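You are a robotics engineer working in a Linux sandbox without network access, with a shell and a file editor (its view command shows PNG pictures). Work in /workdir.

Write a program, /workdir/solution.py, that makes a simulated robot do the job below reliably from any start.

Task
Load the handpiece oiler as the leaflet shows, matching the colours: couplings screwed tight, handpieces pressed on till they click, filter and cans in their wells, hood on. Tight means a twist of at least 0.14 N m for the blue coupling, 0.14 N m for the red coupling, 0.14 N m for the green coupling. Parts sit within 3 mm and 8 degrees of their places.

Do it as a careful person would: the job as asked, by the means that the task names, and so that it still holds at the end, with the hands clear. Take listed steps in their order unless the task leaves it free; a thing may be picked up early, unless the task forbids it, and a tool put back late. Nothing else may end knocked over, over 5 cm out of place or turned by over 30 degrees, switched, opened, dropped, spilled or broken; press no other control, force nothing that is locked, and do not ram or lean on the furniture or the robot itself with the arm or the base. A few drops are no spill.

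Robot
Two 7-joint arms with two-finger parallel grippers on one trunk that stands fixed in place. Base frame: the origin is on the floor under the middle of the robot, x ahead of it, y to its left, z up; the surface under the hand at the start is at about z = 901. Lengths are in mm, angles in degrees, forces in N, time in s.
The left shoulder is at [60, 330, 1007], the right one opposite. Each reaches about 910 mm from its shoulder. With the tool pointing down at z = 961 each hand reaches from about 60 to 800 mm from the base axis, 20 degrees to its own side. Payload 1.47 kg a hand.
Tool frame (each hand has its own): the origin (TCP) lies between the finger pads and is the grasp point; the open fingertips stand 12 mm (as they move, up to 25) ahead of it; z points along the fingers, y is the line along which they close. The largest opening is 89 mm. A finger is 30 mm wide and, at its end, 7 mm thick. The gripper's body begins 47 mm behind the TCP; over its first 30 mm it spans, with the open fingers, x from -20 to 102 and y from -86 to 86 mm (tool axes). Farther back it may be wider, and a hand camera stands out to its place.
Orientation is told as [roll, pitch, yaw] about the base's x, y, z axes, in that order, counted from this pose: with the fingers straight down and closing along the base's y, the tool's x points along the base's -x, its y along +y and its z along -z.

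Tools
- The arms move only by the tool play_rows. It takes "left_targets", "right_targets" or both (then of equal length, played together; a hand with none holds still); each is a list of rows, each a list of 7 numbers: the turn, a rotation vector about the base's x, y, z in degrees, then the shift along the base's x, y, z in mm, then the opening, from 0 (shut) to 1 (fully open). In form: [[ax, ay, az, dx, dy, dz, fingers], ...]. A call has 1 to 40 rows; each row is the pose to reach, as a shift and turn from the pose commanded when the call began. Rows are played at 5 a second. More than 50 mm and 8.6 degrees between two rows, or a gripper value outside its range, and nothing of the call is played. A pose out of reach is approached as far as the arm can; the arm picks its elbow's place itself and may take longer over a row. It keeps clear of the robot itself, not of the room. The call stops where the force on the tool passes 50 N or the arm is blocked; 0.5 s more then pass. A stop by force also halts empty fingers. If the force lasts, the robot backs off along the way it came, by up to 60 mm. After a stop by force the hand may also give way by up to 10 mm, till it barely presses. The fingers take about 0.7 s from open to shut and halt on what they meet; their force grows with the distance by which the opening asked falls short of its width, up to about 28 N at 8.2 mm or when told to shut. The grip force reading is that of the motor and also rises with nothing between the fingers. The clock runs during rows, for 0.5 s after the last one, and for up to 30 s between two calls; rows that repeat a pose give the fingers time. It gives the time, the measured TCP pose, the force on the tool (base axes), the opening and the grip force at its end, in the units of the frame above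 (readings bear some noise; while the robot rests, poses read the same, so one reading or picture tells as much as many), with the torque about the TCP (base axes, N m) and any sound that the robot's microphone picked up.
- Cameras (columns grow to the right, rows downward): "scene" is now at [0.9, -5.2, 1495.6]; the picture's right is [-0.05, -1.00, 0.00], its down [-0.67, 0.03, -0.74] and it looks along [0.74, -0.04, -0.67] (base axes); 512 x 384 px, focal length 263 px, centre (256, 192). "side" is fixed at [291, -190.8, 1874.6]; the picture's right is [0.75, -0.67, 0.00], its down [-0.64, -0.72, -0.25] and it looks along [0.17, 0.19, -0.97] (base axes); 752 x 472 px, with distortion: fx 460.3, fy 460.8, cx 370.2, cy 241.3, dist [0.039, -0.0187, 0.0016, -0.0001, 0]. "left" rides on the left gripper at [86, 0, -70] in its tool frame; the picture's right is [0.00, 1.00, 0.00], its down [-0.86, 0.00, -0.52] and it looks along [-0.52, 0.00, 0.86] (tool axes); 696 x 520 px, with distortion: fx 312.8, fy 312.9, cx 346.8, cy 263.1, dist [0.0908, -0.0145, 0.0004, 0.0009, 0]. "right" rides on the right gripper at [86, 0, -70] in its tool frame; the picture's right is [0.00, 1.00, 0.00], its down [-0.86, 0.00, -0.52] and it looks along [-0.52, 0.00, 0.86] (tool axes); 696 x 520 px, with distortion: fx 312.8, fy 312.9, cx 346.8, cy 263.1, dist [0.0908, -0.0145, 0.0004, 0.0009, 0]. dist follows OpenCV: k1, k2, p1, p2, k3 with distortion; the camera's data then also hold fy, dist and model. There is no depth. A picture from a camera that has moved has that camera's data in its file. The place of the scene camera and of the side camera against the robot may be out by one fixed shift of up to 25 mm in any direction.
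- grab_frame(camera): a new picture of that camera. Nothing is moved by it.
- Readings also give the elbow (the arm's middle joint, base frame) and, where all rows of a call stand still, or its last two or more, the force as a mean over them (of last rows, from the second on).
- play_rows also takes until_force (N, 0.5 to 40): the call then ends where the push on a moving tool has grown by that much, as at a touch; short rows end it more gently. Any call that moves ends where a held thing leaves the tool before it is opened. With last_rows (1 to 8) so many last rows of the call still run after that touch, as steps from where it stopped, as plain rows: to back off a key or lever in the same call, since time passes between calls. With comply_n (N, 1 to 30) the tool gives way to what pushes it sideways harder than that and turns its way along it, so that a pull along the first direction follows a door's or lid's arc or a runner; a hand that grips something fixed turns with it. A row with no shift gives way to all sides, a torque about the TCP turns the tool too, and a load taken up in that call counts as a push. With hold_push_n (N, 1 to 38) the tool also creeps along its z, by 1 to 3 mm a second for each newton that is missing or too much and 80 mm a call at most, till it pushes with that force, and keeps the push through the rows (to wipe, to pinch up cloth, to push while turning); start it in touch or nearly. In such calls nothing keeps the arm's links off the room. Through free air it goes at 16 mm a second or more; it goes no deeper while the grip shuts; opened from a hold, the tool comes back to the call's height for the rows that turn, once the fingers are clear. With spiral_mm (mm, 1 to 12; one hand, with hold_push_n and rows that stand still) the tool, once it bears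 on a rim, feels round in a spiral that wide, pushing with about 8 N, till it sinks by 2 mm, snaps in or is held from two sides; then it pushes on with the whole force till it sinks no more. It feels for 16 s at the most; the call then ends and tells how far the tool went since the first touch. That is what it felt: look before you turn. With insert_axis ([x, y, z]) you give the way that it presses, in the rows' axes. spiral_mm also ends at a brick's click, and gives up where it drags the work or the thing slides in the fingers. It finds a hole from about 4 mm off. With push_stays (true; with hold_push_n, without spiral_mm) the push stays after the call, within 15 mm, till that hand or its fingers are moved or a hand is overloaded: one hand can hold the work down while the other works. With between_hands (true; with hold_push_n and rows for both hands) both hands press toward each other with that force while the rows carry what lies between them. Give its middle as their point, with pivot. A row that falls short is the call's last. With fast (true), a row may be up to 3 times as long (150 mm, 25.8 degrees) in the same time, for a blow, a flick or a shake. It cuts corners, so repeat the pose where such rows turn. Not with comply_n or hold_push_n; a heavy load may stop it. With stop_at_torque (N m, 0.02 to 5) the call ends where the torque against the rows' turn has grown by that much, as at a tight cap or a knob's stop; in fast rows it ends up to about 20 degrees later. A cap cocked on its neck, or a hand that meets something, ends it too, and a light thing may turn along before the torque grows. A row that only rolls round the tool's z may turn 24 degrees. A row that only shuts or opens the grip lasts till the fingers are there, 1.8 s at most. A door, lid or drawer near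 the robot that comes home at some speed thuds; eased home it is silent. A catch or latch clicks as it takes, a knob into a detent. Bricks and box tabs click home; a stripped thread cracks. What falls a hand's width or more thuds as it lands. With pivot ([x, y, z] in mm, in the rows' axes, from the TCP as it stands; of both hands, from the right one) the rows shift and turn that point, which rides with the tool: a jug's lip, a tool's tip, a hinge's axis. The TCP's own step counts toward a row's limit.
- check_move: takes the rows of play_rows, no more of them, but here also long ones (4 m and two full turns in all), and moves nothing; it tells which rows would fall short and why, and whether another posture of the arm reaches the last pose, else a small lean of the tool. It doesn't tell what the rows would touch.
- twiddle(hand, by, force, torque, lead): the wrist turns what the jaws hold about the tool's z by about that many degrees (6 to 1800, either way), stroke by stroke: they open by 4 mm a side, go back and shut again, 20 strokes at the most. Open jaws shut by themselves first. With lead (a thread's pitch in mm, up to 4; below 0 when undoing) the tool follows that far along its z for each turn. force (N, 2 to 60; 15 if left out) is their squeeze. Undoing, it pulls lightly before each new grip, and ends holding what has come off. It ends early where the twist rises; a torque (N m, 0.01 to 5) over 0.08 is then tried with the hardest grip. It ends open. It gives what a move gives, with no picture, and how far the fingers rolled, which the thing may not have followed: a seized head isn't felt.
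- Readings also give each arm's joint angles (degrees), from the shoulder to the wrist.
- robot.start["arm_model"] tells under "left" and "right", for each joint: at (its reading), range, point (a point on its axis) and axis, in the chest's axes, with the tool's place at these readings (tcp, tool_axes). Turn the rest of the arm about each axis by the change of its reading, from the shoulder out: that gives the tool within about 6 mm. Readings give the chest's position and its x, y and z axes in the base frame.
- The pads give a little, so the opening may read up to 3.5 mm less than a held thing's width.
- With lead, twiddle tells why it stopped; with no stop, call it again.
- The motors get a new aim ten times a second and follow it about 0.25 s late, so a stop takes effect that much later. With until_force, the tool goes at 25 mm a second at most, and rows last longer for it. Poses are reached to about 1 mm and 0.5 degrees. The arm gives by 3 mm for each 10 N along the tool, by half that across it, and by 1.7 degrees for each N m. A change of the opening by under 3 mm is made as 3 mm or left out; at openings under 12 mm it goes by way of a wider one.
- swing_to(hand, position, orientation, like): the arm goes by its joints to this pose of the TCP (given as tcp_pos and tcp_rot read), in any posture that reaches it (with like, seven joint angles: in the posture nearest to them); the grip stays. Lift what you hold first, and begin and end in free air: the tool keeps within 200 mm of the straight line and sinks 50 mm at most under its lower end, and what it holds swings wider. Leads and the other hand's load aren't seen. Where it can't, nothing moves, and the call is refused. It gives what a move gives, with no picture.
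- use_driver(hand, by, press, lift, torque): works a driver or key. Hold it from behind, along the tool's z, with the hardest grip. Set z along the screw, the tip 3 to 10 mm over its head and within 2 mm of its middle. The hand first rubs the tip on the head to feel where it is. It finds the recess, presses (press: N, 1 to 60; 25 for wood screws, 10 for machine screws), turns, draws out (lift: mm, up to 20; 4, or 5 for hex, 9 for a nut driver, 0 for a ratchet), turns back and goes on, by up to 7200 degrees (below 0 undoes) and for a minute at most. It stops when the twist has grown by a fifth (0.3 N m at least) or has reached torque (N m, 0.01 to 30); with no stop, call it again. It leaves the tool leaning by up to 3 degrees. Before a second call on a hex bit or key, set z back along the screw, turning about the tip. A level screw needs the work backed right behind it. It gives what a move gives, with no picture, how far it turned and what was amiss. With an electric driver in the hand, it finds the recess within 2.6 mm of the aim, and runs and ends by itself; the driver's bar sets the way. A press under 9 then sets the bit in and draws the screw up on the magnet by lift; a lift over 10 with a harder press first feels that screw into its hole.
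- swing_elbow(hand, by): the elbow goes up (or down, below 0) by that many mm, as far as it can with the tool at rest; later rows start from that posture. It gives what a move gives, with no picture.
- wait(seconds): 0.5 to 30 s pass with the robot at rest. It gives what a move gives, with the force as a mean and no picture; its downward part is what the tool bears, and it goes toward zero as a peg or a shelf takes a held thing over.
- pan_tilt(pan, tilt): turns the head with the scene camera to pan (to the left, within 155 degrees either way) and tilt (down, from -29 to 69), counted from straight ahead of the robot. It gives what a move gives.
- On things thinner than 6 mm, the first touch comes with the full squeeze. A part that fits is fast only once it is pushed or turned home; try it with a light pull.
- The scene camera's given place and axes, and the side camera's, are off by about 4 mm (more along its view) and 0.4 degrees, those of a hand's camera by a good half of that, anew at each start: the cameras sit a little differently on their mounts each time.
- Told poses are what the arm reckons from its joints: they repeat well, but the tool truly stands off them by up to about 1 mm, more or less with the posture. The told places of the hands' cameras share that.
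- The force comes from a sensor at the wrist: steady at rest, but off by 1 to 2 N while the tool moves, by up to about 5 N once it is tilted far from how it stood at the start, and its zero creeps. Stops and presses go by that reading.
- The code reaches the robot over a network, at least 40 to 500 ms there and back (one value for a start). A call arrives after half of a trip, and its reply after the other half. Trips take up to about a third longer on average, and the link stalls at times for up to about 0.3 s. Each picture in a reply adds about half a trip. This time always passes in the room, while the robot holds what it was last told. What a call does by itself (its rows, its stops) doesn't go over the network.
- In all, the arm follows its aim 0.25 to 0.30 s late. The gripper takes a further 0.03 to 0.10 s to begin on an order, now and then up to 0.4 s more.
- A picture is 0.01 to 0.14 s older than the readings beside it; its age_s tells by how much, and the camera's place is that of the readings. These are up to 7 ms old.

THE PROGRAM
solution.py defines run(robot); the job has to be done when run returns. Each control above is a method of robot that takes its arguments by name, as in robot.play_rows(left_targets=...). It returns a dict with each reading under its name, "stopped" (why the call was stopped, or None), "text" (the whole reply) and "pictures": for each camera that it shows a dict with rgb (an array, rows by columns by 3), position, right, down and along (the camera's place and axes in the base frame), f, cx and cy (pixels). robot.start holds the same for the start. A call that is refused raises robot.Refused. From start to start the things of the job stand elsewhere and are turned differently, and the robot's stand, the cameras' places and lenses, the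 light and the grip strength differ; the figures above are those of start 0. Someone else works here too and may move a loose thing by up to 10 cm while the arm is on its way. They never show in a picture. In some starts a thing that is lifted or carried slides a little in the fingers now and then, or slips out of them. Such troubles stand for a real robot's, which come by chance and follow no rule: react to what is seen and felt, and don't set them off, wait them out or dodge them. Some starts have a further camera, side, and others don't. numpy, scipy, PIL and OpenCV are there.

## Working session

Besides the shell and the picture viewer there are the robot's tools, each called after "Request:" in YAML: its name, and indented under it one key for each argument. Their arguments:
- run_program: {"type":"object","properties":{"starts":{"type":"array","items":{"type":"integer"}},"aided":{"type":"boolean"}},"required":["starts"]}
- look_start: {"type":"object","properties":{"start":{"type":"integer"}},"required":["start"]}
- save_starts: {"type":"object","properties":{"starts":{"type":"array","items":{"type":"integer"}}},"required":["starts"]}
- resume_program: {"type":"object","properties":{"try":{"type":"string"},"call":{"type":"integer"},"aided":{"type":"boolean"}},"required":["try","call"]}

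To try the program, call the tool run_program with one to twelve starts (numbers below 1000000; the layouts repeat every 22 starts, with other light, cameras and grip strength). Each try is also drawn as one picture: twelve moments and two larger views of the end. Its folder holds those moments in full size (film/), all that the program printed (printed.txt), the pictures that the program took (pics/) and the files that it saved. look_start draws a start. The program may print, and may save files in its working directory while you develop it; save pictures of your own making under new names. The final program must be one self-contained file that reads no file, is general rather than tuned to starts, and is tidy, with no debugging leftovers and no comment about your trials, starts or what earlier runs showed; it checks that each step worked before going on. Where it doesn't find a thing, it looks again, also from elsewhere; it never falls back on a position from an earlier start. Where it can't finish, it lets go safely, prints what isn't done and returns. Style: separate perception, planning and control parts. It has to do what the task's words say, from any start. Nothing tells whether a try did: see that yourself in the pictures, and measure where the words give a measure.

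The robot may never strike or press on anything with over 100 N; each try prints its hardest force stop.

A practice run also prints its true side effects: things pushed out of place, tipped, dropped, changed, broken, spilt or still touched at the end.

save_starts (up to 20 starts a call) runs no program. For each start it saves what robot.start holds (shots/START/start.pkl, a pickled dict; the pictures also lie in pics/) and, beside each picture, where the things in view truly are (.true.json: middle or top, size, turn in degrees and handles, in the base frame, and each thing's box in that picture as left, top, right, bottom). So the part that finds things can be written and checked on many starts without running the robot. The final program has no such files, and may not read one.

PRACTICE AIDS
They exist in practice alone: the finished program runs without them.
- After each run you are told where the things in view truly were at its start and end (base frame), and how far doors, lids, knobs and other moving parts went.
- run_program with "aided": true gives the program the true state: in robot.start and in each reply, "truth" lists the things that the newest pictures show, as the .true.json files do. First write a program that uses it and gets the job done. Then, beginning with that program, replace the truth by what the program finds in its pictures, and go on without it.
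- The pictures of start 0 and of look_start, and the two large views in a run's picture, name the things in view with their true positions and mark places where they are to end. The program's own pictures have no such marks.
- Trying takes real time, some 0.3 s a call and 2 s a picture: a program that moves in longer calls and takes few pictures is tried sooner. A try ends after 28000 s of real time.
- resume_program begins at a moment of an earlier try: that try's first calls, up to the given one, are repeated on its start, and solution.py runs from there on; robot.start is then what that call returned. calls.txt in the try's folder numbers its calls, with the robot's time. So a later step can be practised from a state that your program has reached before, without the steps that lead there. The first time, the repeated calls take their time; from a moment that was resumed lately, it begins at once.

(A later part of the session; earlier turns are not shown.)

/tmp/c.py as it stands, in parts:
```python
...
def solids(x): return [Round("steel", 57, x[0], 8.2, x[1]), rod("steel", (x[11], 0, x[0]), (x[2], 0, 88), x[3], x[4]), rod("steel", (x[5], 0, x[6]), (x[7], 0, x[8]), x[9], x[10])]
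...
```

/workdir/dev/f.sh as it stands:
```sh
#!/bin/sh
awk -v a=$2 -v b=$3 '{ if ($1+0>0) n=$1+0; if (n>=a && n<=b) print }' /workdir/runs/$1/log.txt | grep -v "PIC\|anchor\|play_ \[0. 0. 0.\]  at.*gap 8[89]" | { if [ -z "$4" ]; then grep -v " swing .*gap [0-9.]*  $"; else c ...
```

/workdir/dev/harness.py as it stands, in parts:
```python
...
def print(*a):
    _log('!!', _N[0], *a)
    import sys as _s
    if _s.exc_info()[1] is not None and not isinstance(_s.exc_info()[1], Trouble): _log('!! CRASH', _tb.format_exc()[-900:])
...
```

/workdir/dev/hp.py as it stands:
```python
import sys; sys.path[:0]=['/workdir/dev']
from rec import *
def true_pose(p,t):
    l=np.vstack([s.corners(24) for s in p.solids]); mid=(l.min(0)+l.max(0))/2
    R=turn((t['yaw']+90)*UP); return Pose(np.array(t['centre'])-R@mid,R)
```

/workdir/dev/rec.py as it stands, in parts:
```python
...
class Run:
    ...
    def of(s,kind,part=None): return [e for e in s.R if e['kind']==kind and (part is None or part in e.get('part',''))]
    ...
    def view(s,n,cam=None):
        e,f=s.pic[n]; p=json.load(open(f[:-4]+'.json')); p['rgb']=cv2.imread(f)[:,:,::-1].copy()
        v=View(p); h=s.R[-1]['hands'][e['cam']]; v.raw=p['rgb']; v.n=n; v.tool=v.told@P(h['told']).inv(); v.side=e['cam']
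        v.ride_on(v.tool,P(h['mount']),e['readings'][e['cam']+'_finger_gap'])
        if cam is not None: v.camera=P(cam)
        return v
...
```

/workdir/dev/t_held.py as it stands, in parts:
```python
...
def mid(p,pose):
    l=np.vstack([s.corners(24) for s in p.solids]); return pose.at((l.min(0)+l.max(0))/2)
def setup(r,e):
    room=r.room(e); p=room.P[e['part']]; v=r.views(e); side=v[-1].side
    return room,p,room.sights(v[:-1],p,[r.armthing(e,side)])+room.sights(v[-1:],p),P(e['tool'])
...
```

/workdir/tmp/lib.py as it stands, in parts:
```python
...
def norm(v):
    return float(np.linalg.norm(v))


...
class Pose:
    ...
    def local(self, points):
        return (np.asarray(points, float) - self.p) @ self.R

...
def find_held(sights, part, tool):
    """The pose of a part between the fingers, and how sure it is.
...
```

```bash
cd /workdir; sh dev/f.sh 020_start214 795 935 | grep -v "find_oiler"; echo; grep -h "spiral" runs/01[5-8]_*/log.txt runs/020_*/log.txt | sed -E 's/.*\} at/at/' | cut -c1-260
```

```text
795 1731 l play_ [0. 0. 0.] at [282.3 281.7 999.8] F [0.4 -0.3 -0.6] gap 62.7 
 shift_of [-3.1 0.2 0. ] foot [414. 225. 930.9] tilt 90.0 az -179 yaw -179.2 | TRUE(799) err [-2.2 -0.8 0.9] tilt 91 yaw -179
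800 1747 l play_ [18.9 0.5 -82. ] uf4 at [336.6 224.3 944.2] F [0.1 -0.5 -0.6] gap 62.7 
801 1750 l play_ [0. 0. 0.] at [336.5 224.1 944.5] F [0.6 -0.7 -0.6] gap 45.4 
802 1752 l play_ [0. 0. 45.] at [335.7 224.2 989.9] F [0.3 -0.4 -2.2] gap 45.4 
806 1761 l play_ [0. 0. -8.1] uf4 at [656.9 -40.9 1069.1] F [0.6 -0.2 -2.1] gap 45.4 
 find_held cleaner can sure 0.46 slid [-8.7 -0.3 1. ] 0.9 foot [654.9 -50.6 983.5] tilt 1.0 az -102 yaw 77.7 seatoff [1.1 3.3 29. ] | TRUE(817) err [-0.3 3.3 -3.2] tilt 2 yaw -122
818 1782 l play_ [-0.6 -1.9 7.7] uf8 at [656.0 -42.3 1076.8] F [0.8 0.1 -2.1] gap 45.1 
 find_held cleaner can sure 0.43 slid [-0.7 -0.7 -3.5] 0.6 foot [655.6 -50.2 992.5] tilt 0.7 az -114 yaw 77.7 seatoff [1.8 3.6 38. ] | TRUE(828) err [0.3 6.1 -2.2] tilt 1 yaw -122
829 1798 l play_ [-1.2 -2.8 -1.2] uf8 at [655.2 -45.0 1075.1] F [0.4 -0.1 -2.4] gap 45.1 
830 1803 l play_ [0. 0. -39.9] uf4 at [654.6 -45.6 1061.5] F [1.1 -0.4 -0.1] gap 45.1 STOP
831 1820 l play_ [0. 0. 0.] SPIRAL at [651.8 -46.1 1060.6] F [1.0 -2.1 4.8] gap 45.1 {'': [-2.8 -0.6 -0.5]}
832 1822 l play_ [0. 0. 4.3] at [651.7 -44.7 1060.9] F [0.5 -1.7 1.5] gap 45.1 
833 1823 l play_ [0. 0. 2.3] at [652.3 -44.2 1060.9] F [0.7 0.1 -1.8] gap 45.1 
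834 1825 l play_ [2.7 -1. 14.9] at [655.2 -45.7 1076.1] F [0.5 -0.2 -2.4] gap 45.1 
 find_held cleaner can sure 0.43 slid [2.3 -0.4 0.2] 0.2 foot [652.9 -55.4 993.9] tilt 0.5 az -43 yaw 77.7 seatoff [-1.1 -1.4 39.3] | TRUE(843) err [0.3 4.2 -1.9] tilt 0 yaw -122
844 1841 l play_ [0.5 1.9 -2.4] uf8 at [655.0 -43.7 1074.6] F [0.7 -0.6 -2.4] gap 45.1 
845 1845 l play_ [0. 0. -39.9] uf4 at [655.5 -43.3 1060.6] F [0.7 -0.4 -0.1] gap 45.1 STOP
846 1862 l play_ [0. 0. 0.] SPIRAL at [656.9 -43.4 1059.9] F [-1.0 2.5 6.4] gap 45.1 {'': [1.3 -0.3 -0.6]}
847 1863 l play_ [0. 0. 5.3] at [657.1 -44.1 1060.2] F [0.4 0.9 0.6] gap 45.1 
848 1865 l play_ [0. 0. 1.8] at [656.9 -44.2 1061.5] F [0.5 0.0 -2.4] gap 45.1 
849 1866 l play_ [-1.4 0.9 11.9] at [655.1 -44.0 1073.4] F [0.5 -0.4 -2.3] gap 45.1 
 find_held cleaner can sure 0.44 slid [-0.7 -0.6 0.5] 0.1 foot [654.1 -54.1 989.5] tilt 0.5 az -123 yaw 77.5 seatoff [0.1 -0.1 34.9] | TRUE(858) err [0.8 4.5 -2.3] tilt 1 yaw -122
859 1882 l play_ [0.3 0.8 1.9] uf8 at [655.6 -42.3 1075.5] F [0.8 -0.3 -2.2] gap 45.1 
860 1886 l play_ [0. 0. -39.9] uf4 at [656.0 -42.9 1060.3] F [1.0 -0.5 -0.2] gap 45.1 STOP
861 1904 l play_ [0. 0. 0.] SPIRAL at [655.0 -41.7 1059.7] F [2.9 -1.1 5.1] gap 45.1 {'': [-0.8 0.4 -0.5]}
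862 1905 l play_ [0. 0. 4.4] at [655.1 -41.0 1059.6] F [3.5 0.1 1.9] gap 45.1 
863 1907 l play_ [0. 0. 2.5] at [653.9 -41.6 1060.3] F [0.6 0.0 -1.5] gap 45.1 
864 1908 l play_ [1.9 -0.9 15. ] at [655.5 -42.9 1075.7] F [0.6 0.0 -2.0] gap 45.1 
867 1915 l play_ [0. 0. 45.] at [656.1 -42.6 1120.4] F [0.8 -0.1 -2.1] gap 45.1 
!! 867 Trouble: the cleaner can doesn't go into its place.
870 1928 l play_ [0. 0. -132.8] uf4 at [312.5 70.4 991.4] F [0.6 -0.4 -0.4] gap 45.1 STOP
871 1929 l play_ [0. 0. 0.] at [312.5 70.5 991.4] F [0.8 -0.1 -0.2] gap 65.6 
872 1931 l play_ [7.7 35.2 60. ] at [319.6 106.8 1051.3] F [0.9 0.0 -0.4] gap 65.6 
 find cleaner can foot [309. 47.4 907.7] tilt 0.0 az 0 yaw -0.0 | TRUE(905) err [0. -0.6 -0.1] tilt 0 yaw -124
 find oil can foot [531.3 158.2 915.4] tilt 0.0 az 0 yaw 0.0 | TRUE(905) err [-0.7 -0.8 -0.4] tilt 0 yaw -72
====== 905 cleaner can
 find cleaner can foot [308.7 47.3 907.7] tilt 0.0 az 0 yaw -0.0 | TRUE(913) err [-0.3 -0.7 -0.1] tilt 0 yaw -124
 next_move cleaner can: r lean 9 cam 29 open 62 -> r lean 9 cam 18 open 62 seat True merit 2.5
915 2014 r play_ [0. 0. 0.] at [300.1 -519.7 1199.8] F [-0.9 0.1 -0.1] gap 62.4 
 shift_of [0. 0. 0.] foot [308.7 47.3 907.7] tilt 0.0 az 0 yaw -0.0 | TRUE(919) err [-0.3 -0.7 -0.1] tilt 0 yaw -124
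920 2026 r play_ [5.3 3.1 -70.2] uf4 at [311.2 49.0 1000.9] F [-0.5 0.1 0.2] gap 62.4 
921 2028 r play_ [0. 0. 0.] at [311.3 49.0 1000.8] F [-0.5 0.5 -0.1] gap 44.8 
922 2030 r play_ [0. 0. 45.] at [311.0 48.8 1046.8] F [-0.7 0.6 -2.0] gap 44.8 
926 2039 r play_ [0. 0. -8.1] uf4 at [656.6 -53.0 1084.3] F [-1.0 0.5 -1.7] gap 44.8 

at [555.1, -17.8, 973.8] [-0.3, 80.8, -154.2] F [0.0, -0.3, 0.5] [0.02, -0.09, 0.12] gap 23.7 stopped in row 2 (left hand): it sank and bears again, or is held from two sides; the commanded pose is now th {'the left tool went since the first touch': [-0.4, -0.
at [547.5, -115.7, 981.8] [0.8, -62.5, -5.7] F [12.1, 5.8, 4.2] [0.15, -0.42, 0.18] gap 23.7  {'the right tool went since the first touch': [-0.5, 0.0, -1.2]}
at [647.3, -72.2, 1000.9] [-0.2, 10.4, -154.5] F [-0.7, -0.6, -1.1] [0.11, -0.18, 0.02] gap 27.8 stopped in row 2 (right hand): it sank and bears again, or is held from two sides; the commanded pose is now t {'the right tool went since the first touch': [0.1, 
at [559.0, -21.9, 1094.8] [0.2, 21.9, -177.7] F [3.2, 0.2, 7.6] [0.62, 0.0, 0.71] gap 44.9  {'the left tool went since the first touch': [-0.8, 0.1, -0.5]}
at [561.4, -21.2, 1094.3] [-0.1, 19.0, -177.2] F [0.2, -1.2, -1.1] [0.0, 0.02, 0.01] gap 44.9 stopped in row 2 (left hand): it sank and bears again, or is held from two sides; the commanded pose is now th {'the left tool went since the first touch': [2.3, 2.6,
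at [541.6, 11.7, 988.8] [-3.0, 72.1, 162.8] F [9.4, 4.9, 6.2] [-0.02, -0.23, 0.22] gap 26.4  {'the right tool went since the first touch': [-1.1, 0.9, -2.0]}
at [557.9, 7.3, 1119.1] [0.0, 28.5, -177.2] F [0.4, -0.3, -1.3] [0.04, 0.03, 0.0] gap 49.7 stopped in row 2 (left hand): it sank and bears again, or is held from two sides; the commanded pose is now th {'the left tool went since the first touch': [2.0, 0.7, -8
at [566.6, 54.9, 1020.3] [-0.9, 31.7, -176.4] F [-0.1, 0.2, -0.9] [0.09, -0.06, 0.04] gap 20.8 stopped in row 2 (right hand): it sank and bears again, or is held from two sides; the commanded pose is now t {'the right tool went since the first touch': [-1.0, -
at [569.7, 50.7, 987.1] [0.2, 68.5, -81.5] F [0.2, -0.7, 0.6] [0.02, 0.04, -0.07] gap 26.4 stopped in row 2 (right hand): it sank and bears again, or is held from two sides; the commanded pose is now t {'the right tool went since the first touch': [-0.2, -0.1,
at [537.2, -54.7, 985.8] [2.0, 80.6, -171.9] F [-5.3, 7.3, 7.7] [-0.04, 0.0, -0.2] gap 26.4  {'the left tool went since the first touch': [0.4, 0.8, -1.3]}
at [560.8, 7.0, 1121.1] [-0.1, 28.3, 173.5] F [-0.1, 0.0, -1.0] [-0.21, 0.08, -0.13] gap 49.2 stopped in row 2 (left hand): it sank and bears again, or is held from two sides; the commanded pose is now th {'the left tool went since the first touch': [2.6, 0.9,
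at [562.3, 6.4, 1120.6] [-0.1, 26.6, 173.5] F [0.3, 0.5, -0.7] [-0.15, 0.11, -0.04] gap 49.2 stopped in row 2 (left hand): it sank and bears again, or is held from two sides; the commanded pose is now th {'the left tool went since the first touch': [3.1, 1.0, 
at [604.2, -56.3, 986.0] [-2.9, 75.8, -151.3] F [0.4, -0.9, 0.1] [0.11, -0.17, 0.32] gap 26.6 stopped in row 2 (right hand): it sank and bears again, or is held from two sides; the commanded pose is now t {'the right tool went since the first touch': [-1.7, -1
at [690.8, -128.9, 1013.5] [0.6, 12.3, -163.6] F [3.2, -4.3, 8.6] [-0.12, -0.16, -0.03] gap 31.0  {'the right tool went since the first touch': [-1.6, 0.6, -0.5]}
at [659.6, 88.8, 1002.3] [0.4, 10.3, 157.4] F [-2.3, -2.5, 9.2] [-0.16, 0.02, 0.0] gap 28.8  {'the left tool went since the first touch': [0.3, 1.3, -0.3]}
at [619.0, -20.3, 985.2] [-0.6, -60.3, -37.4] F [-0.1, 0.5, 1.4] [0.02, -0.07, 0.02] gap 25.6 stopped in row 2 (right hand): it sank and bears again, or is held from two sides; the commanded pose is now t {'the right tool went since the first touch': [3.4, -3.
at [543.4, 147.3, 979.0] [0.1, 71.6, -128.8] F [0.0, 1.4, 0.3] [-0.03, -0.04, -0.1] gap 25.2 stopped in row 2 (right hand): it sank and bears again, or is held from two sides; the commanded pose is now t {'the right tool went since the first touch': [-0.5, 0.2
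at [639.2, 171.4, 1000.8] [0.7, 2.3, 169.8] F [7.6, -2.5, 6.4] [0.22, -0.27, 0.04] gap 28.4  {'the left tool went since the first touch': [-1.8, 0.6, -0.2]}
at [590.4, -179.0, 1106.1] [0.1, 39.0, 167.0] F [1.6, 5.0, 4.6] [-0.17, -0.06, 0.74] gap 47.1  {'the right tool went since the first touch': [0.2, -0.8, -1.2]}
at [590.5, -181.6, 1107.4] [-0.9, 40.7, 167.8] F [-0.2, 2.5, -1.1] [0.07, -0.1, -0.11] gap 47.1 stopped in row 2 (right hand): it sank and bears again, or is held from two sides; the commanded pose is now t {'the right tool went since the first touch': [-0.2, 
at [591.3, -178.8, 1105.9] [0.1, 39.8, 167.7] F [-3.5, 0.5, 5.9] [0.19, -0.05, 0.29] gap 47.1  {'the right tool went since the first touch': [0.6, 0.3, 0.0]}
at [656.1, 75.0, 994.1] [0.1, 10.2, 153.2] F [0.9, -1.0, 1.8] [0.14, 0.1, 0.03] gap 28.8 stopped in row 2 (left hand): it sank and bears again, or is held from two sides; the commanded pose is now th {'the left tool went since the first touch': [-0.2, -0.1, -8
at [571.6, 69.0, 1096.2] [0.4, 20.0, -176.0] F [1.4, -6.8, 8.4] [0.15, 0.47, -0.19] gap 46.4  {'the left tool went since the first touch': [-0.4, 0.6, 0.1]}
at [569.0, 68.0, 1096.1] [0.1, 20.9, -176.1] F [4.4, -1.2, 8.2] [0.4, -0.03, -0.07] gap 46.4  {'the left tool went since the first touch': [-2.5, -0.6, 0.1]}
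at [573.0, 68.8, 1094.7] [0.0, 19.8, -177.6] F [1.4, -1.3, 8.2] [-0.03, 0.39, -0.36] gap 46.4  {'the left tool went since the first touch': [2.8, 0.1, -1.1]}
at [563.4, -62.2, 1094.7] [0.4, 30.0, 176.9] F [0.5, -3.4, 5.4] [-0.02, -0.01, -0.56] gap 44.8  {'the left tool went since the first touch': [-0.3, 0.5, 0.0]}
at [563.2, -62.6, 1094.3] [-0.3, 30.5, 175.8] F [0.6, -0.6, -0.1] [0.02, 0.04, -0.03] gap 44.4 stopped in row 2 (left hand): it sank and bears again, or is held from two sides; the commanded pose is now th {'the left tool went since the first touch': [-1.1, -3
at [565.1, -62.6, 1093.9] [0.1, 30.0, 176.0] F [-0.8, -0.3, 5.9] [-0.05, 0.05, 0.32] gap 44.8  {'the left tool went since the first touch': [1.7, 0.1, -0.7]}
at [652.2, 22.3, 1016.4] [0.1, 10.1, 148.7] F [0.7, -0.5, -0.3] [-0.02, -0.04, 0.03] gap 30.8 stopped in row 2 (left hand): it sank and bears again, or is held from two sides; the commanded pose is now th {'the left tool went since the first touch': [0.1, 0.0,
at [556.9, 21.0, 1121.0] [0.2, 30.9, -179.9] F [4.5, 2.2, 4.8] [0.07, -0.37, -0.99] gap 49.9  {'the left tool went since the first touch': [-2.7, -0.5, 0.1]}
at [656.6, 74.7, 995.7] [-0.2, 9.7, 153.2] F [-0.2, 0.6, 0.1] [-0.06, -0.03, 0.0] gap 28.7 stopped in row 2 (left hand): it sank and bears again, or is held from two sides; the commanded pose is now th {'the left tool went since the first touch': [0.3, -0.7, -
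at [535.8, -28.5, 1060.8] [0.3, 20.6, -163.9] F [-0.7, 0.7, 0.7] [-0.07, -0.07, -0.01] gap 18.9 stopped in row 2 (right hand): it sank and bears again, or is held from two sides; the commanded pose is now t {'the right tool went since the first touch': [-2.6, 
at [642.0, 36.9, 1017.5] [0.0, 9.7, 150.8] F [0.6, -0.5, 0.8] [0.05, 0.06, 0.04] gap 31.7 stopped in row 2 (left hand): it sank and bears again, or is held from two sides; the commanded pose is now th {'the left tool went since the first touch': [0.4, 0.0, -10
at [601.3, -35.4, 1096.0] [0.4, 40.2, 175.3] F [-0.1, -0.3, 1.4] [-0.16, 0.05, -0.12] gap 46.0 stopped in row 2 (left hand): it sank and bears again, or is held from two sides; the commanded pose is now th {'the left tool went since the first touch': [3.6, -0.
at [615.1, -87.2, 1111.2] [-0.6, 51.2, 171.4] F [-0.4, -0.1, -3.7] [0.0, -0.13, 0.0] gap 48.3 stopped in row 2 (left hand): it sank and bears again, or is held from two sides; the commanded pose is now th {'the left tool went since the first touch': [-3.8, -0.
at [641.9, 170.6, 1001.4] [-0.1, -0.1, 171.3] F [-0.1, 0.2, 1.2] [-0.07, -0.02, 0.0] gap 28.8 stopped in row 2 (left hand): it sank and bears again, or is held from two sides; the commanded pose is now th {'the left tool went since the first touch': [0.2, 0.3,
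at [558.5, 111.1, 981.5] [0.3, -71.1, 19.2] F [0.8, -0.3, 1.2] [-0.07, 0.02, 0.03] gap 26.7 stopped in row 2 (right hand): it sank and bears again, or is held from two sides; the commanded pose is now t {'the right tool went since the first touch': [-0.3, -1.8
at [558.0, 111.5, 980.9] [0.5, -71.8, 16.8] F [4.8, -3.3, 3.7] [-0.05, -0.06, -0.09] gap 26.7  {'the right tool went since the first touch': [-0.5, 0.6, -0.8]}
at [558.2, 110.8, 981.3] [1.0, -70.8, 18.7] F [0.6, -0.4, 0.9] [-0.03, 0.07, 0.02] gap 26.7 stopped in row 2 (right hand): it sank and bears again, or is held from two sides; the commanded pose is now t {'the right tool went since the first touch': [-0.2, 0.0,
at [671.9, 49.5, 999.9] [2.8, 69.8, -82.8] F [1.1, -3.8, 8.4] [0.08, 0.04, -0.08] gap 30.7  {'the right tool went since the first touch': [-0.6, 1.7, -0.1]}
at [545.6, -114.3, 979.3] [0.4, -61.3, -6.2] F [0.9, -0.8, 1.2] [0.05, 0.11, 0.05] gap 23.6 stopped in row 2 (right hand): it sank and bears again, or is held from two sides; the commanded pose is now t {'the right tool went since the first touch': [1.5, 0.0, 
at [560.9, -37.4, 975.1] [-0.7, -61.0, 93.9] F [0.3, 1.0, 0.8] [-0.03, -0.03, 0.04] gap 24.5 stopped in row 2 (right hand): it sank and bears again, or is held from two sides; the commanded pose is now t {'the right tool went since the first touch': [0.1, -0.2
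at [704.3, -85.5, 1001.8] [-0.6, -20.0, -2.0] F [1.2, 0.1, 0.3] [0.01, 0.09, 0.02] gap 28.3 stopped in row 2 (right hand): it sank and bears again, or is held from two sides; the commanded pose is now t {'the right tool went since the first touch': [-0.2, 0.4,
at [651.0, 20.9, 1017.8] [-0.1, 10.5, 148.5] F [-0.9, 0.8, 1.4] [-0.14, -0.15, -0.02] gap 30.8 stopped in row 2 (left hand): it sank and bears again, or is held from two sides; the commanded pose is now th {'the left tool went since the first touch': [-0.4, -0
at [691.0, 25.7, 987.4] [4.4, 80.6, -73.7] F [-1.1, -1.2, 0.3] [-0.07, 0.02, -0.08] gap 28.8 stopped in row 2 (right hand): it sank and bears again, or is held from two sides; the commanded pose is now t {'the right tool went since the first touch': [0.2, -1.3
at [660.3, 87.3, 1001.7] [-0.1, 9.9, 159.1] F [1.0, 0.5, 0.9] [-0.1, 0.15, -0.03] gap 28.9 stopped in row 2 (left hand): it sank and bears again, or is held from two sides; the commanded pose is now th {'the left tool went since the first touch': [-0.2, -0.3, 
at [646.2, 9.9, 1013.6] [-0.3, 9.7, -147.1] F [1.2, 1.3, 0.5] [-0.11, 0.09, 0.03] gap 30.4 stopped in row 2 (right hand): it sank and bears again, or is held from two sides; the commanded pose is now t {'the right tool went since the first touch': [0.4, 0.0, -
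at [595.9, 59.1, 1097.9] [-0.2, 45.3, -172.9] F [0.1, -0.8, 1.5] [0.12, 0.08, 0.05] gap 47.9 stopped in row 2 (left hand): it sank and bears again, or is held from two sides; the commanded pose is now th {'the left tool went since the first touch': [-1.6, 0.4,
at [638.1, 39.5, 1018.5] [0.1, 11.2, 150.9] F [6.0, -3.6, 7.3] [-0.21, -0.24, 0.05] gap 31.6  {'the left tool went since the first touch': [-3.0, 1.8, 0.2]}
at [600.9, 160.1, 976.4] [0.8, -60.9, 19.6] F [1.0, -0.2, 0.7] [0.0, -0.03, 0.04] gap 25.7 stopped in row 2 (right hand): it sank and bears again, or is held from two sides; the commanded pose is now t {'the right tool went since the first touch': [-0.6, -1.7,
at [709.9, 121.1, 1001.3] [-0.4, 9.9, 155.0] F [0.5, -0.7, 0.7] [0.14, 0.05, 0.02] gap 29.7 stopped in row 2 (left hand): it sank and bears again, or is held from two sides; the commanded pose is now th {'the left tool went since the first touch': [0.1, -0.4, 
at [659.3, 86.7, 1000.4] [-0.1, 10.1, 158.8] F [1.3, -0.1, 1.4] [0.04, 0.24, 0.03] gap 28.8 stopped in row 2 (left hand): it sank and bears again, or is held from two sides; the commanded pose is now th {'the left tool went since the first touch': [-0.3, 0.0, 
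at [703.5, -87.1, 1000.6] [-0.2, -20.6, -2.2] F [1.2, 0.3, -0.1] [0.0, 0.0, -0.02] gap 28.8 stopped in row 2 (right hand): it sank and bears again, or is held from two sides; the commanded pose is now t {'the right tool went since the first touch': [-0.3, 0.3,
at [624.7, -82.6, 1101.1] [0.0, 38.9, 177.6] F [0.1, 1.7, -3.4] [-0.17, -0.09, -0.14] gap 46.4 stopped in row 2 (left hand): it sank and bears again, or is held from two sides; the commanded pose is now th {'the left tool went since the first touch': [4.6, 0.5
at [699.3, -89.4, 989.2] [-1.6, 70.6, -77.7] F [0.4, -0.1, 1.0] [-0.06, -0.04, 0.07] gap 28.9 stopped in row 2 (right hand): it sank and bears again, or is held from two sides; the commanded pose is now t {'the right tool went since the first touch': [0.7, 0.2
at [620.9, -48.0, 1033.2] [-0.9, 9.3, -90.5] F [0.2, 0.8, 0.8] [-0.12, 0.05, 0.01] gap 20.4 stopped in row 2 (right hand): it sank and bears again, or is held from two sides; the commanded pose is now t {'the right tool went since the first touch': [1.2, 1.0, 
at [694.9, -136.2, 1004.6] [-0.1, 20.0, -104.2] F [1.6, 2.1, 0.6] [-0.26, 0.18, 0.02] gap 30.9 stopped in row 2 (right hand): it sank and bears again, or is held from two sides; the commanded pose is now t {'the right tool went since the first touch': [0.0, 0.
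at [596.2, -154.9, 986.1] [-0.2, 70.9, -158.1] F [1.0, -0.5, 0.5] [0.07, -0.07, 0.16] gap 25.5 stopped in row 2 (right hand): it sank and bears again, or is held from two sides; the commanded pose is now t {'the right tool went since the first touch': [-0.1, 0
at [715.4, -119.8, 1006.1] [2.5, 71.2, -78.3] F [1.3, -0.9, 1.3] [-0.19, 0.02, 0.06] gap 30.0 stopped in row 2 (right hand): it sank and bears again, or is held from two sides; the commanded pose is now t {'the right tool went since the first touch': [-0.5, -1
at [651.8, -46.1, 1060.6] [-0.3, 62.5, 77.8] F [1.0, -2.1, 4.8] [-0.29, 0.17, -0.04] gap 45.1  {'the left tool went since the first touch': [-2.8, -0.6, -0.5]}
at [656.9, -43.4, 1059.9] [-0.4, 62.4, 75.1] F [-1.0, 2.5, 6.4] [-0.11, 0.14, -0.12] gap 45.1  {'the left tool went since the first touch': [1.3, -0.3, -0.6]}
at [655.0, -41.7, 1059.7] [-1.4, 62.3, 75.9] F [2.9, -1.1, 5.1] [-0.22, 0.0, -0.04] gap 45.1  {'the left tool went since the first touch': [-0.8, 0.4, -0.5]}
at [546.8, 6.4, 1122.2] [0.1, 47.2, -177.0] F [0.4, -1.2, -2.1] [0.01, 0.07, 0.08] gap 49.6 stopped in row 2 (left hand): it sank and bears again, or is held from two sides; the commanded pose is now th {'the left tool went since the first touch': [-2.3, 0.3, 
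at [581.3, -189.4, 991.6] [-0.3, -60.8, 34.6] F [0.4, -0.6, 0.8] [0.05, 0.02, 0.04] gap 25.2 stopped in row 2 (right hand): it sank and bears again, or is held from two sides; the commanded pose is now t {'the right tool went since the first touch': [-0.3, 0.0
at [593.5, -179.8, 1111.9] [0.0, 40.6, 169.5] F [0.0, 1.6, 0.8] [0.04, -0.01, 0.04] gap 46.8 stopped in row 2 (right hand): it sank and bears again, or is held from two sides; the commanded pose is now t {'the right tool went since the first touch': [2.4, 0.5,
at [641.8, 170.5, 1001.3] [-0.1, -0.2, 171.8] F [0.3, 0.2, 1.0] [-0.07, 0.02, -0.02] gap 28.8 stopped in row 2 (left hand): it sank and bears again, or is held from two sides; the commanded pose is now th {'the left tool went since the first touch': [0.1, 0.0,
```

```bash
cd /workdir; sed -n '/^def make_parts/,$p' src/b_shapes.py; grep -n "OILER_MARKS" -A12 src/b_shapes.py | head -40; cat dev/t_yaw.py; cat dev/ed.py
```

```text
def make_parts(scale):
    """The loose parts in the leaflet's order."""
    def part(name, kind, seat, solids, entry, rest, width, shank, finger_heights):
        return Part(name, [s.scaled(scale) for s in solids], kind=kind, seat=Pose(scale * seat.p), entry=scale * entry,
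                    rest=rest, width=scale * width, shank=scale * np.array(shank),
                    finger_heights=scale * np.array(finger_heights))

    def coupling(colour):
        solids = [Round(colour, 0, COLLAR_HEIGHT, 12.8), Round("steel", COLLAR_HEIGHT, 35, 4.8)]
        return part(f"{colour} coupling", "coupling", STUDS[colour], solids, entry=STUD_HEIGHT, rest=3.5,
                    width=25.8, shank=(0, COLLAR_HEIGHT), finger_heights=(-6.5, -1.5, 2.2, 10))

    def handpiece(colour):
        solids = [Band(colour, 4, 15, 10), Round("steel", 0, 4, 10), Round("steel", 15, 38, 10),
                  Round("steel", 38, 57, 10, 8.2), Round("steel", 57, 67, 8.2, 6.6),
                  rod("steel", (0, 0, 67), (7, 0, 88), 5.7, 4.1), rod("steel", (1.7, 0, 93), (15, 0, 89), 4.1, 3.7)]
        return part(f"{colour} handpiece", "handpiece", STUDS[colour].shifted(COLLAR_HEIGHT * UP), solids, entry=19,
                    rest=1.7, width=20, shank=(0, 44), finger_heights=(12, 20, 27, 33))

    def can(name, colour):
        solids = [Band(colour, 4, 42.5, 22.6), Band(colour, 78, 95, 22.6), Round("white", 42.5, 78, 22.6),
                  Round("steel", 0, 4, 22.4), Round("steel", 95, 104, 22.4, 20.3), Round("steel", 104, 110, 20.3, 12),
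                  Round("steel", 110, 115, 12)]
        return part(name, "can", WELLS[colour], solids, entry=CAN_WELL_DEPTH, rest=0, width=44.8, shank=(0, 95),
                    finger_heights=(38, 52, 66, 78))

    mist_filter = part("mist filter", "filter", WELLS["teal"],
                       [Round("teal", 44, 55.6, 14.9), Round("cream", 6, 44, 14.4), Round("black", 0, 6, 15)],
                       entry=FILTER_WELL_DEPTH, rest=0, width=30, shank=(0, 56), finger_heights=(14, 24, 33, 42))
    hood = part("splash hood", "hood", Pose([STUD_X, 0, DECK_Z]),
                [Box("teal", (-7, -23.2, 130.5), (7, 23.2, 148.3)), Box("smoky", (-30, -90, 0), (30, 90, 131))],
                entry=PLATE_Z - DECK_Z, rest=0, width=47, shank=(131, 149), finger_heights=(133.5,))
    return ([coupling(c) for c in STUDS] + [handpiece(c) for c in STUDS]
            + [mist_filter, can("cleaner can", "purple"), can("oil can", "yellow"), hood])


WIDEST_GAP, PAD_HALF_WIDTH, PAD_LENGTH = 88.8, 14.6, 37.0
PALM = [Box("white", (-27, -51, -85), (27, 51, -47)), Box("white", (-38, -50, -150), (38, 50, -85)),
        Box("black", (-54, -17, -118), (-30, 17, -80)), rod("black", (101, 0, -91), (85, 0, -68), 16),
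        rod("black", (36, 0, -123), (86, 0, -91), 8), Round("white", -178, -150, 54), Round("white", -285, -178, 40)]


def fingertip(gap):
    """How far the fingertips stand ahead of the TCP: they swing on links of 55 mm."""
    return np.sqrt(55.0 ** 2 - (gap / 2 - 8.94) ** 2) - 30.04


def finger_boxes(gap):
    """The two pads, the bars that back them, and then their knuckles and links, in the tool frame."""
    y, z = gap / 2, fingertip(gap)
    one_side = [((-15, y, z - 39), (15, y + 7.5, z)), ((-11, y + 6, z - 39), (11, y + 12.5, z - 10)),
                ((-12, y - 4, z - 54), (12, y + 19, z - 39)), ((-12, y - 12, z - 70), (12, y + 34, z - 51)),
                ((-8, y + 10, z - 95), (8, min(y + 50, 86), z - 63))]
    return [box for a, b in one_side
            for box in (Box("black", a, b), Box("black", (a[0], -b[1], a[2]), (b[0], -a[1], b[2])))]


150:OILER_MARKS = ([Round(colour, -0.01, 0, 17.85, 0, stud) for colour, stud in STUDS.items()]
151-               + [Round(colour, 0, CAN_WELL_DEPTH, 26.7, 0, WELLS[colour]) for colour in ("yellow", "purple")]
152-               + [Round("teal", 0, FILTER_WELL_DEPTH, 19.3, 0, WELLS["teal"])])
153-OILER_BODY = ([Box("white", (-88, -102, 0), (88, 102, DECK_Z)), Box("steel", (-65, -87, DECK_Z), (-11, 87, PLATE_Z))]
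154-              + [Round("steel", 0, STUD_HEIGHT, 4, 0, stud) for stud in STUDS.values()])
155-CROWN = np.array([3.5, 0.0, 96.0])  # the highest point of a handpiece's head
156-
157-
158-def make_parts(scale):
159-    """The loose parts in the leaflet's order."""
160-    def part(name, kind, seat, solids, entry, rest, width, shank, finger_heights):
161-        return Part(name, [s.scaled(scale) for s in solids], kind=kind, seat=Pose(scale * seat.p), entry=scale * entry,
162-                    rest=rest, width=scale * width, shank=scale * np.array(shank),
import os; os.environ['OMP_NUM_THREADS']='1'
import sys; sys.path[:0]=['/workdir/dev']
from rec import *
from hp import true_pose
from multiprocessing import Pool
def cases(d):
    r=Run(d)
    for e in r.of('find','handpiece'):
        room=r.room(e); p=room.P[e['part']]
        if len(e['views'])>4 or p.lost or p.pose.z[2]<.9: continue
        t=e['truth'][p.name]
        if t['n']<e['views'][0][0]: continue
        yield r,e,room,p,t,room.at_seat(p)
def one(d):
    out=[]
    for r,e,room,p,t,seated in cases(d):
        V=r.views(e); pose=room.find(p,V,SURE)
        out.append((d[-11:],e['n'],seated,len(V),t['tilt'],round(wrap(azimuth(pose.x)-t['yaw']-90)) if pose else 99))
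    return out
if __name__=='__main__':
    with Pool(2) as pool: A=sum(pool.map(one,[d for a in sys.argv[1:] for d in sorted(glob.glob('/workdir/runs/'+a))]),[])
    for s in (0,1):
        B=[a for a in A if a[2]==s]; print(s,len(B),'rms',np.sqrt(np.mean([a[5]**2 for a in B])).round(1),[a[5] for a in B]); print([a for a in B if abs(a[5])>4])
def sub(f,old,new,count=1):
    p='/workdir/src/'+f if '/' not in f else f; s=open(p).read()
    assert old in s,(f,old[:70]); open(p,'w').write(s.replace(old,new) if count==0 else s.replace(old,new,count))
def between(f,a,b,new):
    p='/workdir/src/'+f if '/' not in f else f; s=open(p).read()
    i=s.index(a); j=s.index(b,i+1) if b else len(s); open(p,'w').write(s[:i]+new+s[j:])
```

```bash
cd /workdir; cat dev/v_held.py; cat dev/t_held.py; python3 dev/v_held.py 020_start214 817 828 843 2>&1 | tail
```

```text
import sys; sys.path[:0]=['/workdir/dev']
from t_held import *
ims=[]
for a in sys.argv[2:]:
    run,n=a.split(':'); r=Run(run); e=r.at(int(n),'held'); room,p,S,tool=setup(r,e); t=e['truth'][p.name]
    pose,s=find_held(S,p,tool); tp=p.pose.shifted(t['centre']-mid(p,p.pose))
    print(a,'prior err',mid(p,p.pose)-t['centre'],'fit',mid(p,pose)-t['centre'],round(s,2),colour_match(S,p,[tp,pose]).round(2).tolist())
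    for k in S: ims.append(crop(k.view,tp.at(p.key.middle),float(sys.argv[1]),330,[(x,[visible_outline(k,x,so,opaque(p))[0] for so in coloured(p)],c) for x,c in((tp,(0,255,0)),(pose,(0,0,255)))]))
    while len(ims)%3: ims.append(ims[0]*0)
sheet(ims,3)
import os; os.environ['OMP_NUM_THREADS']='1'
import sys,time; sys.path[:0]=['/workdir/dev']
from rec import *
from multiprocessing import Pool
def mid(p,pose):
    l=np.vstack([s.corners(24) for s in p.solids]); return pose.at((l.min(0)+l.max(0))/2)
def setup(r,e):
    room=r.room(e); p=room.P[e['part']]; v=r.views(e); side=v[-1].side
    return room,p,room.sights(v[:-1],p,[r.armthing(e,side)])+room.sights(v[-1:],p),P(e['tool'])
def one(d):
    r=Run(d); out=[]; st=[]
    for e in r.of('held'):
        room,p,S,tool=setup(r,e); t=e['truth'][p.name]
        o=e['truth']['handpiece oiler']; off=room.oiler.pose.p-[*o['centre'][:2],o['foot_top_z'][0]]
        c=t['centre']+off
        pose,s=find_held(S,p,tool)
        a,b=mid(p,p.pose)-c,mid(p,pose)-c; ta,tb=(angle_between(x.z,UP)-t['tilt'] for x in(p.pose,pose))
        st.append((p.kind,norm(a[:2]),norm(b[:2]),a[2],b[2],ta,tb,s))
        if max(norm(a),norm(b))>3.2 or max(abs(ta),abs(tb))>2.2 or s<.5: out.append('%d %s v%d prior %s %.0f fit %s %.0f s%.2f'%(e['n'],p.name,len(S),a,ta,b,tb,s))
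    return os.path.basename(d),out,st
if __name__=='__main__':
    A=[]
    with Pool(2) as pool:
        for n,out,st in pool.imap(one,[d for a in sys.argv[1:] for d in sorted(glob.glob('/workdir/runs/'+a))]):
            A+=st
            if out: print(n,'; '.join(out))
    for k in('coupling','handpiece','filter','can','hood'):
        a=np.array([s[1:] for s in A if s[0]==k])
        if len(a): print(k,len(a),'rms xy0 xy z0 z t0 t',np.sqrt((a[:,:6]**2).mean(0)).round(2).tolist(),'sure',np.percentile(a[:,6],[0,50]).round(2).tolist())
Traceback (most recent call last):
  File "/workdir/dev/v_held.py", line 5, in <module>
    run,n=a.split(':'); r=Run(run); e=r.at(int(n),'held'); room,p,S,tool=setup(r,e); t=e['truth'][p.name]
    ^^^^^
ValueError: not enough values to unpack (expected 2, got 1)
```

```bash
cd /workdir; python3 dev/v_held.py 95 020_start214:817 020_start214:828 020_start214:843 2>&1 | tail
```

```text
020_start214:817 prior err [-1.1  0.9  4.8] fit [-0.3  3.3 -3.2] 0.46 [0.68, 0.57]
020_start214:828 prior err [-1.   3.5 -3.3] fit [ 0.4  6.1 -2.2] 0.43 [0.63, 0.56]
020_start214:843 prior err [ 0.2  5.8 -3.8] fit [ 0.3  4.2 -1.9] 0.44 [0.55, 0.59]
```

View /workdir/tmp/m.png

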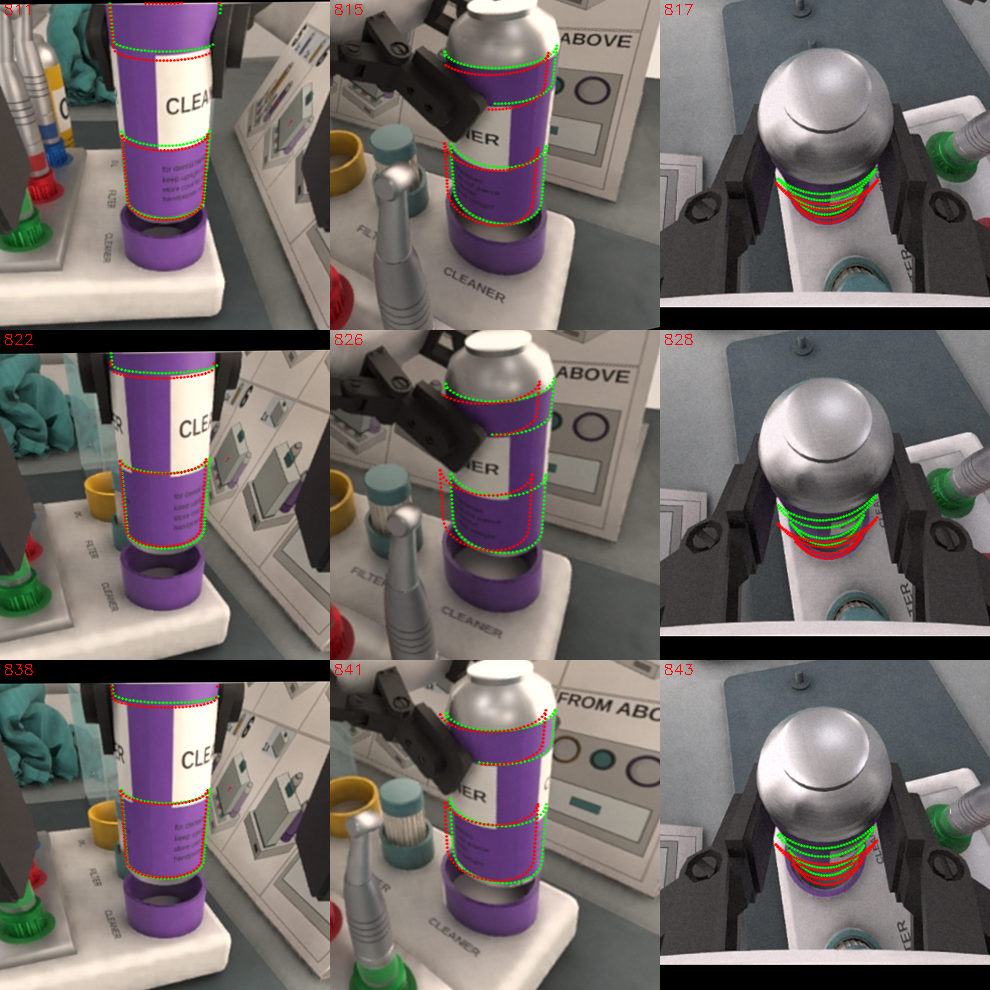

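```bash
cd /workdir; nproc; cat > /tmp/th.py <<'E'
import os; os.environ['OMP_NUM_THREADS']='1'
import sys; sys.path[:0]=['/workdir/dev']
from t_held import *
vo=lib.visible_outline
def one(d):
    r=Run(d); st=[]
    for e in r.of('held','can'):
        room,p,S,tool=setup(r,e); t=e['truth'][p.name]
        o=e['truth']['handpiece oiler']; off=room.oiler.pose.p-[*o['centre'][:2],o['foot_top_z'][0]]
        c=t['centre']+off
        eye=p.pose.local(S[-1].view.camera.p); gr=[(np.hypot(*eye[:2])-s.radius)/norm(eye-s.middle) for s in p.solids[:2]]
        row=[]
        for lim in (-1,0.2,0.35,0.5):
            def f(sight,pose,solid,own,scale=1.0):
                a=vo(sight,pose,solid,own,scale); eye=pose.local(sight.view.camera.p)
                if isinstance(solid,Band) and (np.hypot(*eye[:2])-solid.radius)/norm(eye-solid.middle)<lim: return [x[:0] for x in a]
                return a
            lib.visible_outline=f
            pose,s=find_held(S,p,tool); b=mid(p,pose)-c; row+=[norm(b[:2]),b[2],s]
        st.append((os.path.basename(d),e['n'],np.round(gr,2).tolist(),row))
    return st
with Pool(2) as pool: A=sum(pool.map(one,[d for a in sys.argv[1:] for d in sorted(glob.glob('/workdir/runs/'+a))]),[])
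a=np.array([x[3] for x in A]); print(len(a),np.sqrt((a**2).mean(0)).round(2).tolist(), a.min(0).round(2).tolist())
for x in A:
    if max(x[3][::3])>2: print(x[:3],np.round(x[3],1))
E
time python3 /tmp/th.py '018_*' '020_*' '017_*'
```

```text
2
75 [1.53, 1.18, 0.66, 0.8, 0.98, 0.68, 0.83, 1.1, 0.68, 0.85, 1.05, 0.67] [0.14, -3.56, 0.43, 0.09, -2.52, 0.48, 0.11, -2.27, 0.48, 0.1, -2.27, 0.48]
('020_start214', 817, [0.06, 0.1]) [ 4.4 -3.6  0.5  0.9 -1.9  0.6  0.9 -1.9  0.6  0.9 -1.9  0.6]
('020_start214', 828, [0.06, 0.09]) [ 7.2 -2.5  0.4  0.9  0.2  0.6  0.9  0.2  0.6  0.9  0.2  0.6]
('020_start214', 843, [0.05, 0.08]) [ 5.4 -2.2  0.4  1.4 -0.5  0.5  1.4 -0.5  0.5  1.4 -0.5  0.5]
('020_start214', 858, [0.06, 0.1]) [ 5.7 -2.7  0.4  1.1  0.5  0.5  1.1  0.5  0.5  1.1  0.5  0.5]
real	0m35.709s
user	1m4.418s
sys	0m1.088s
```

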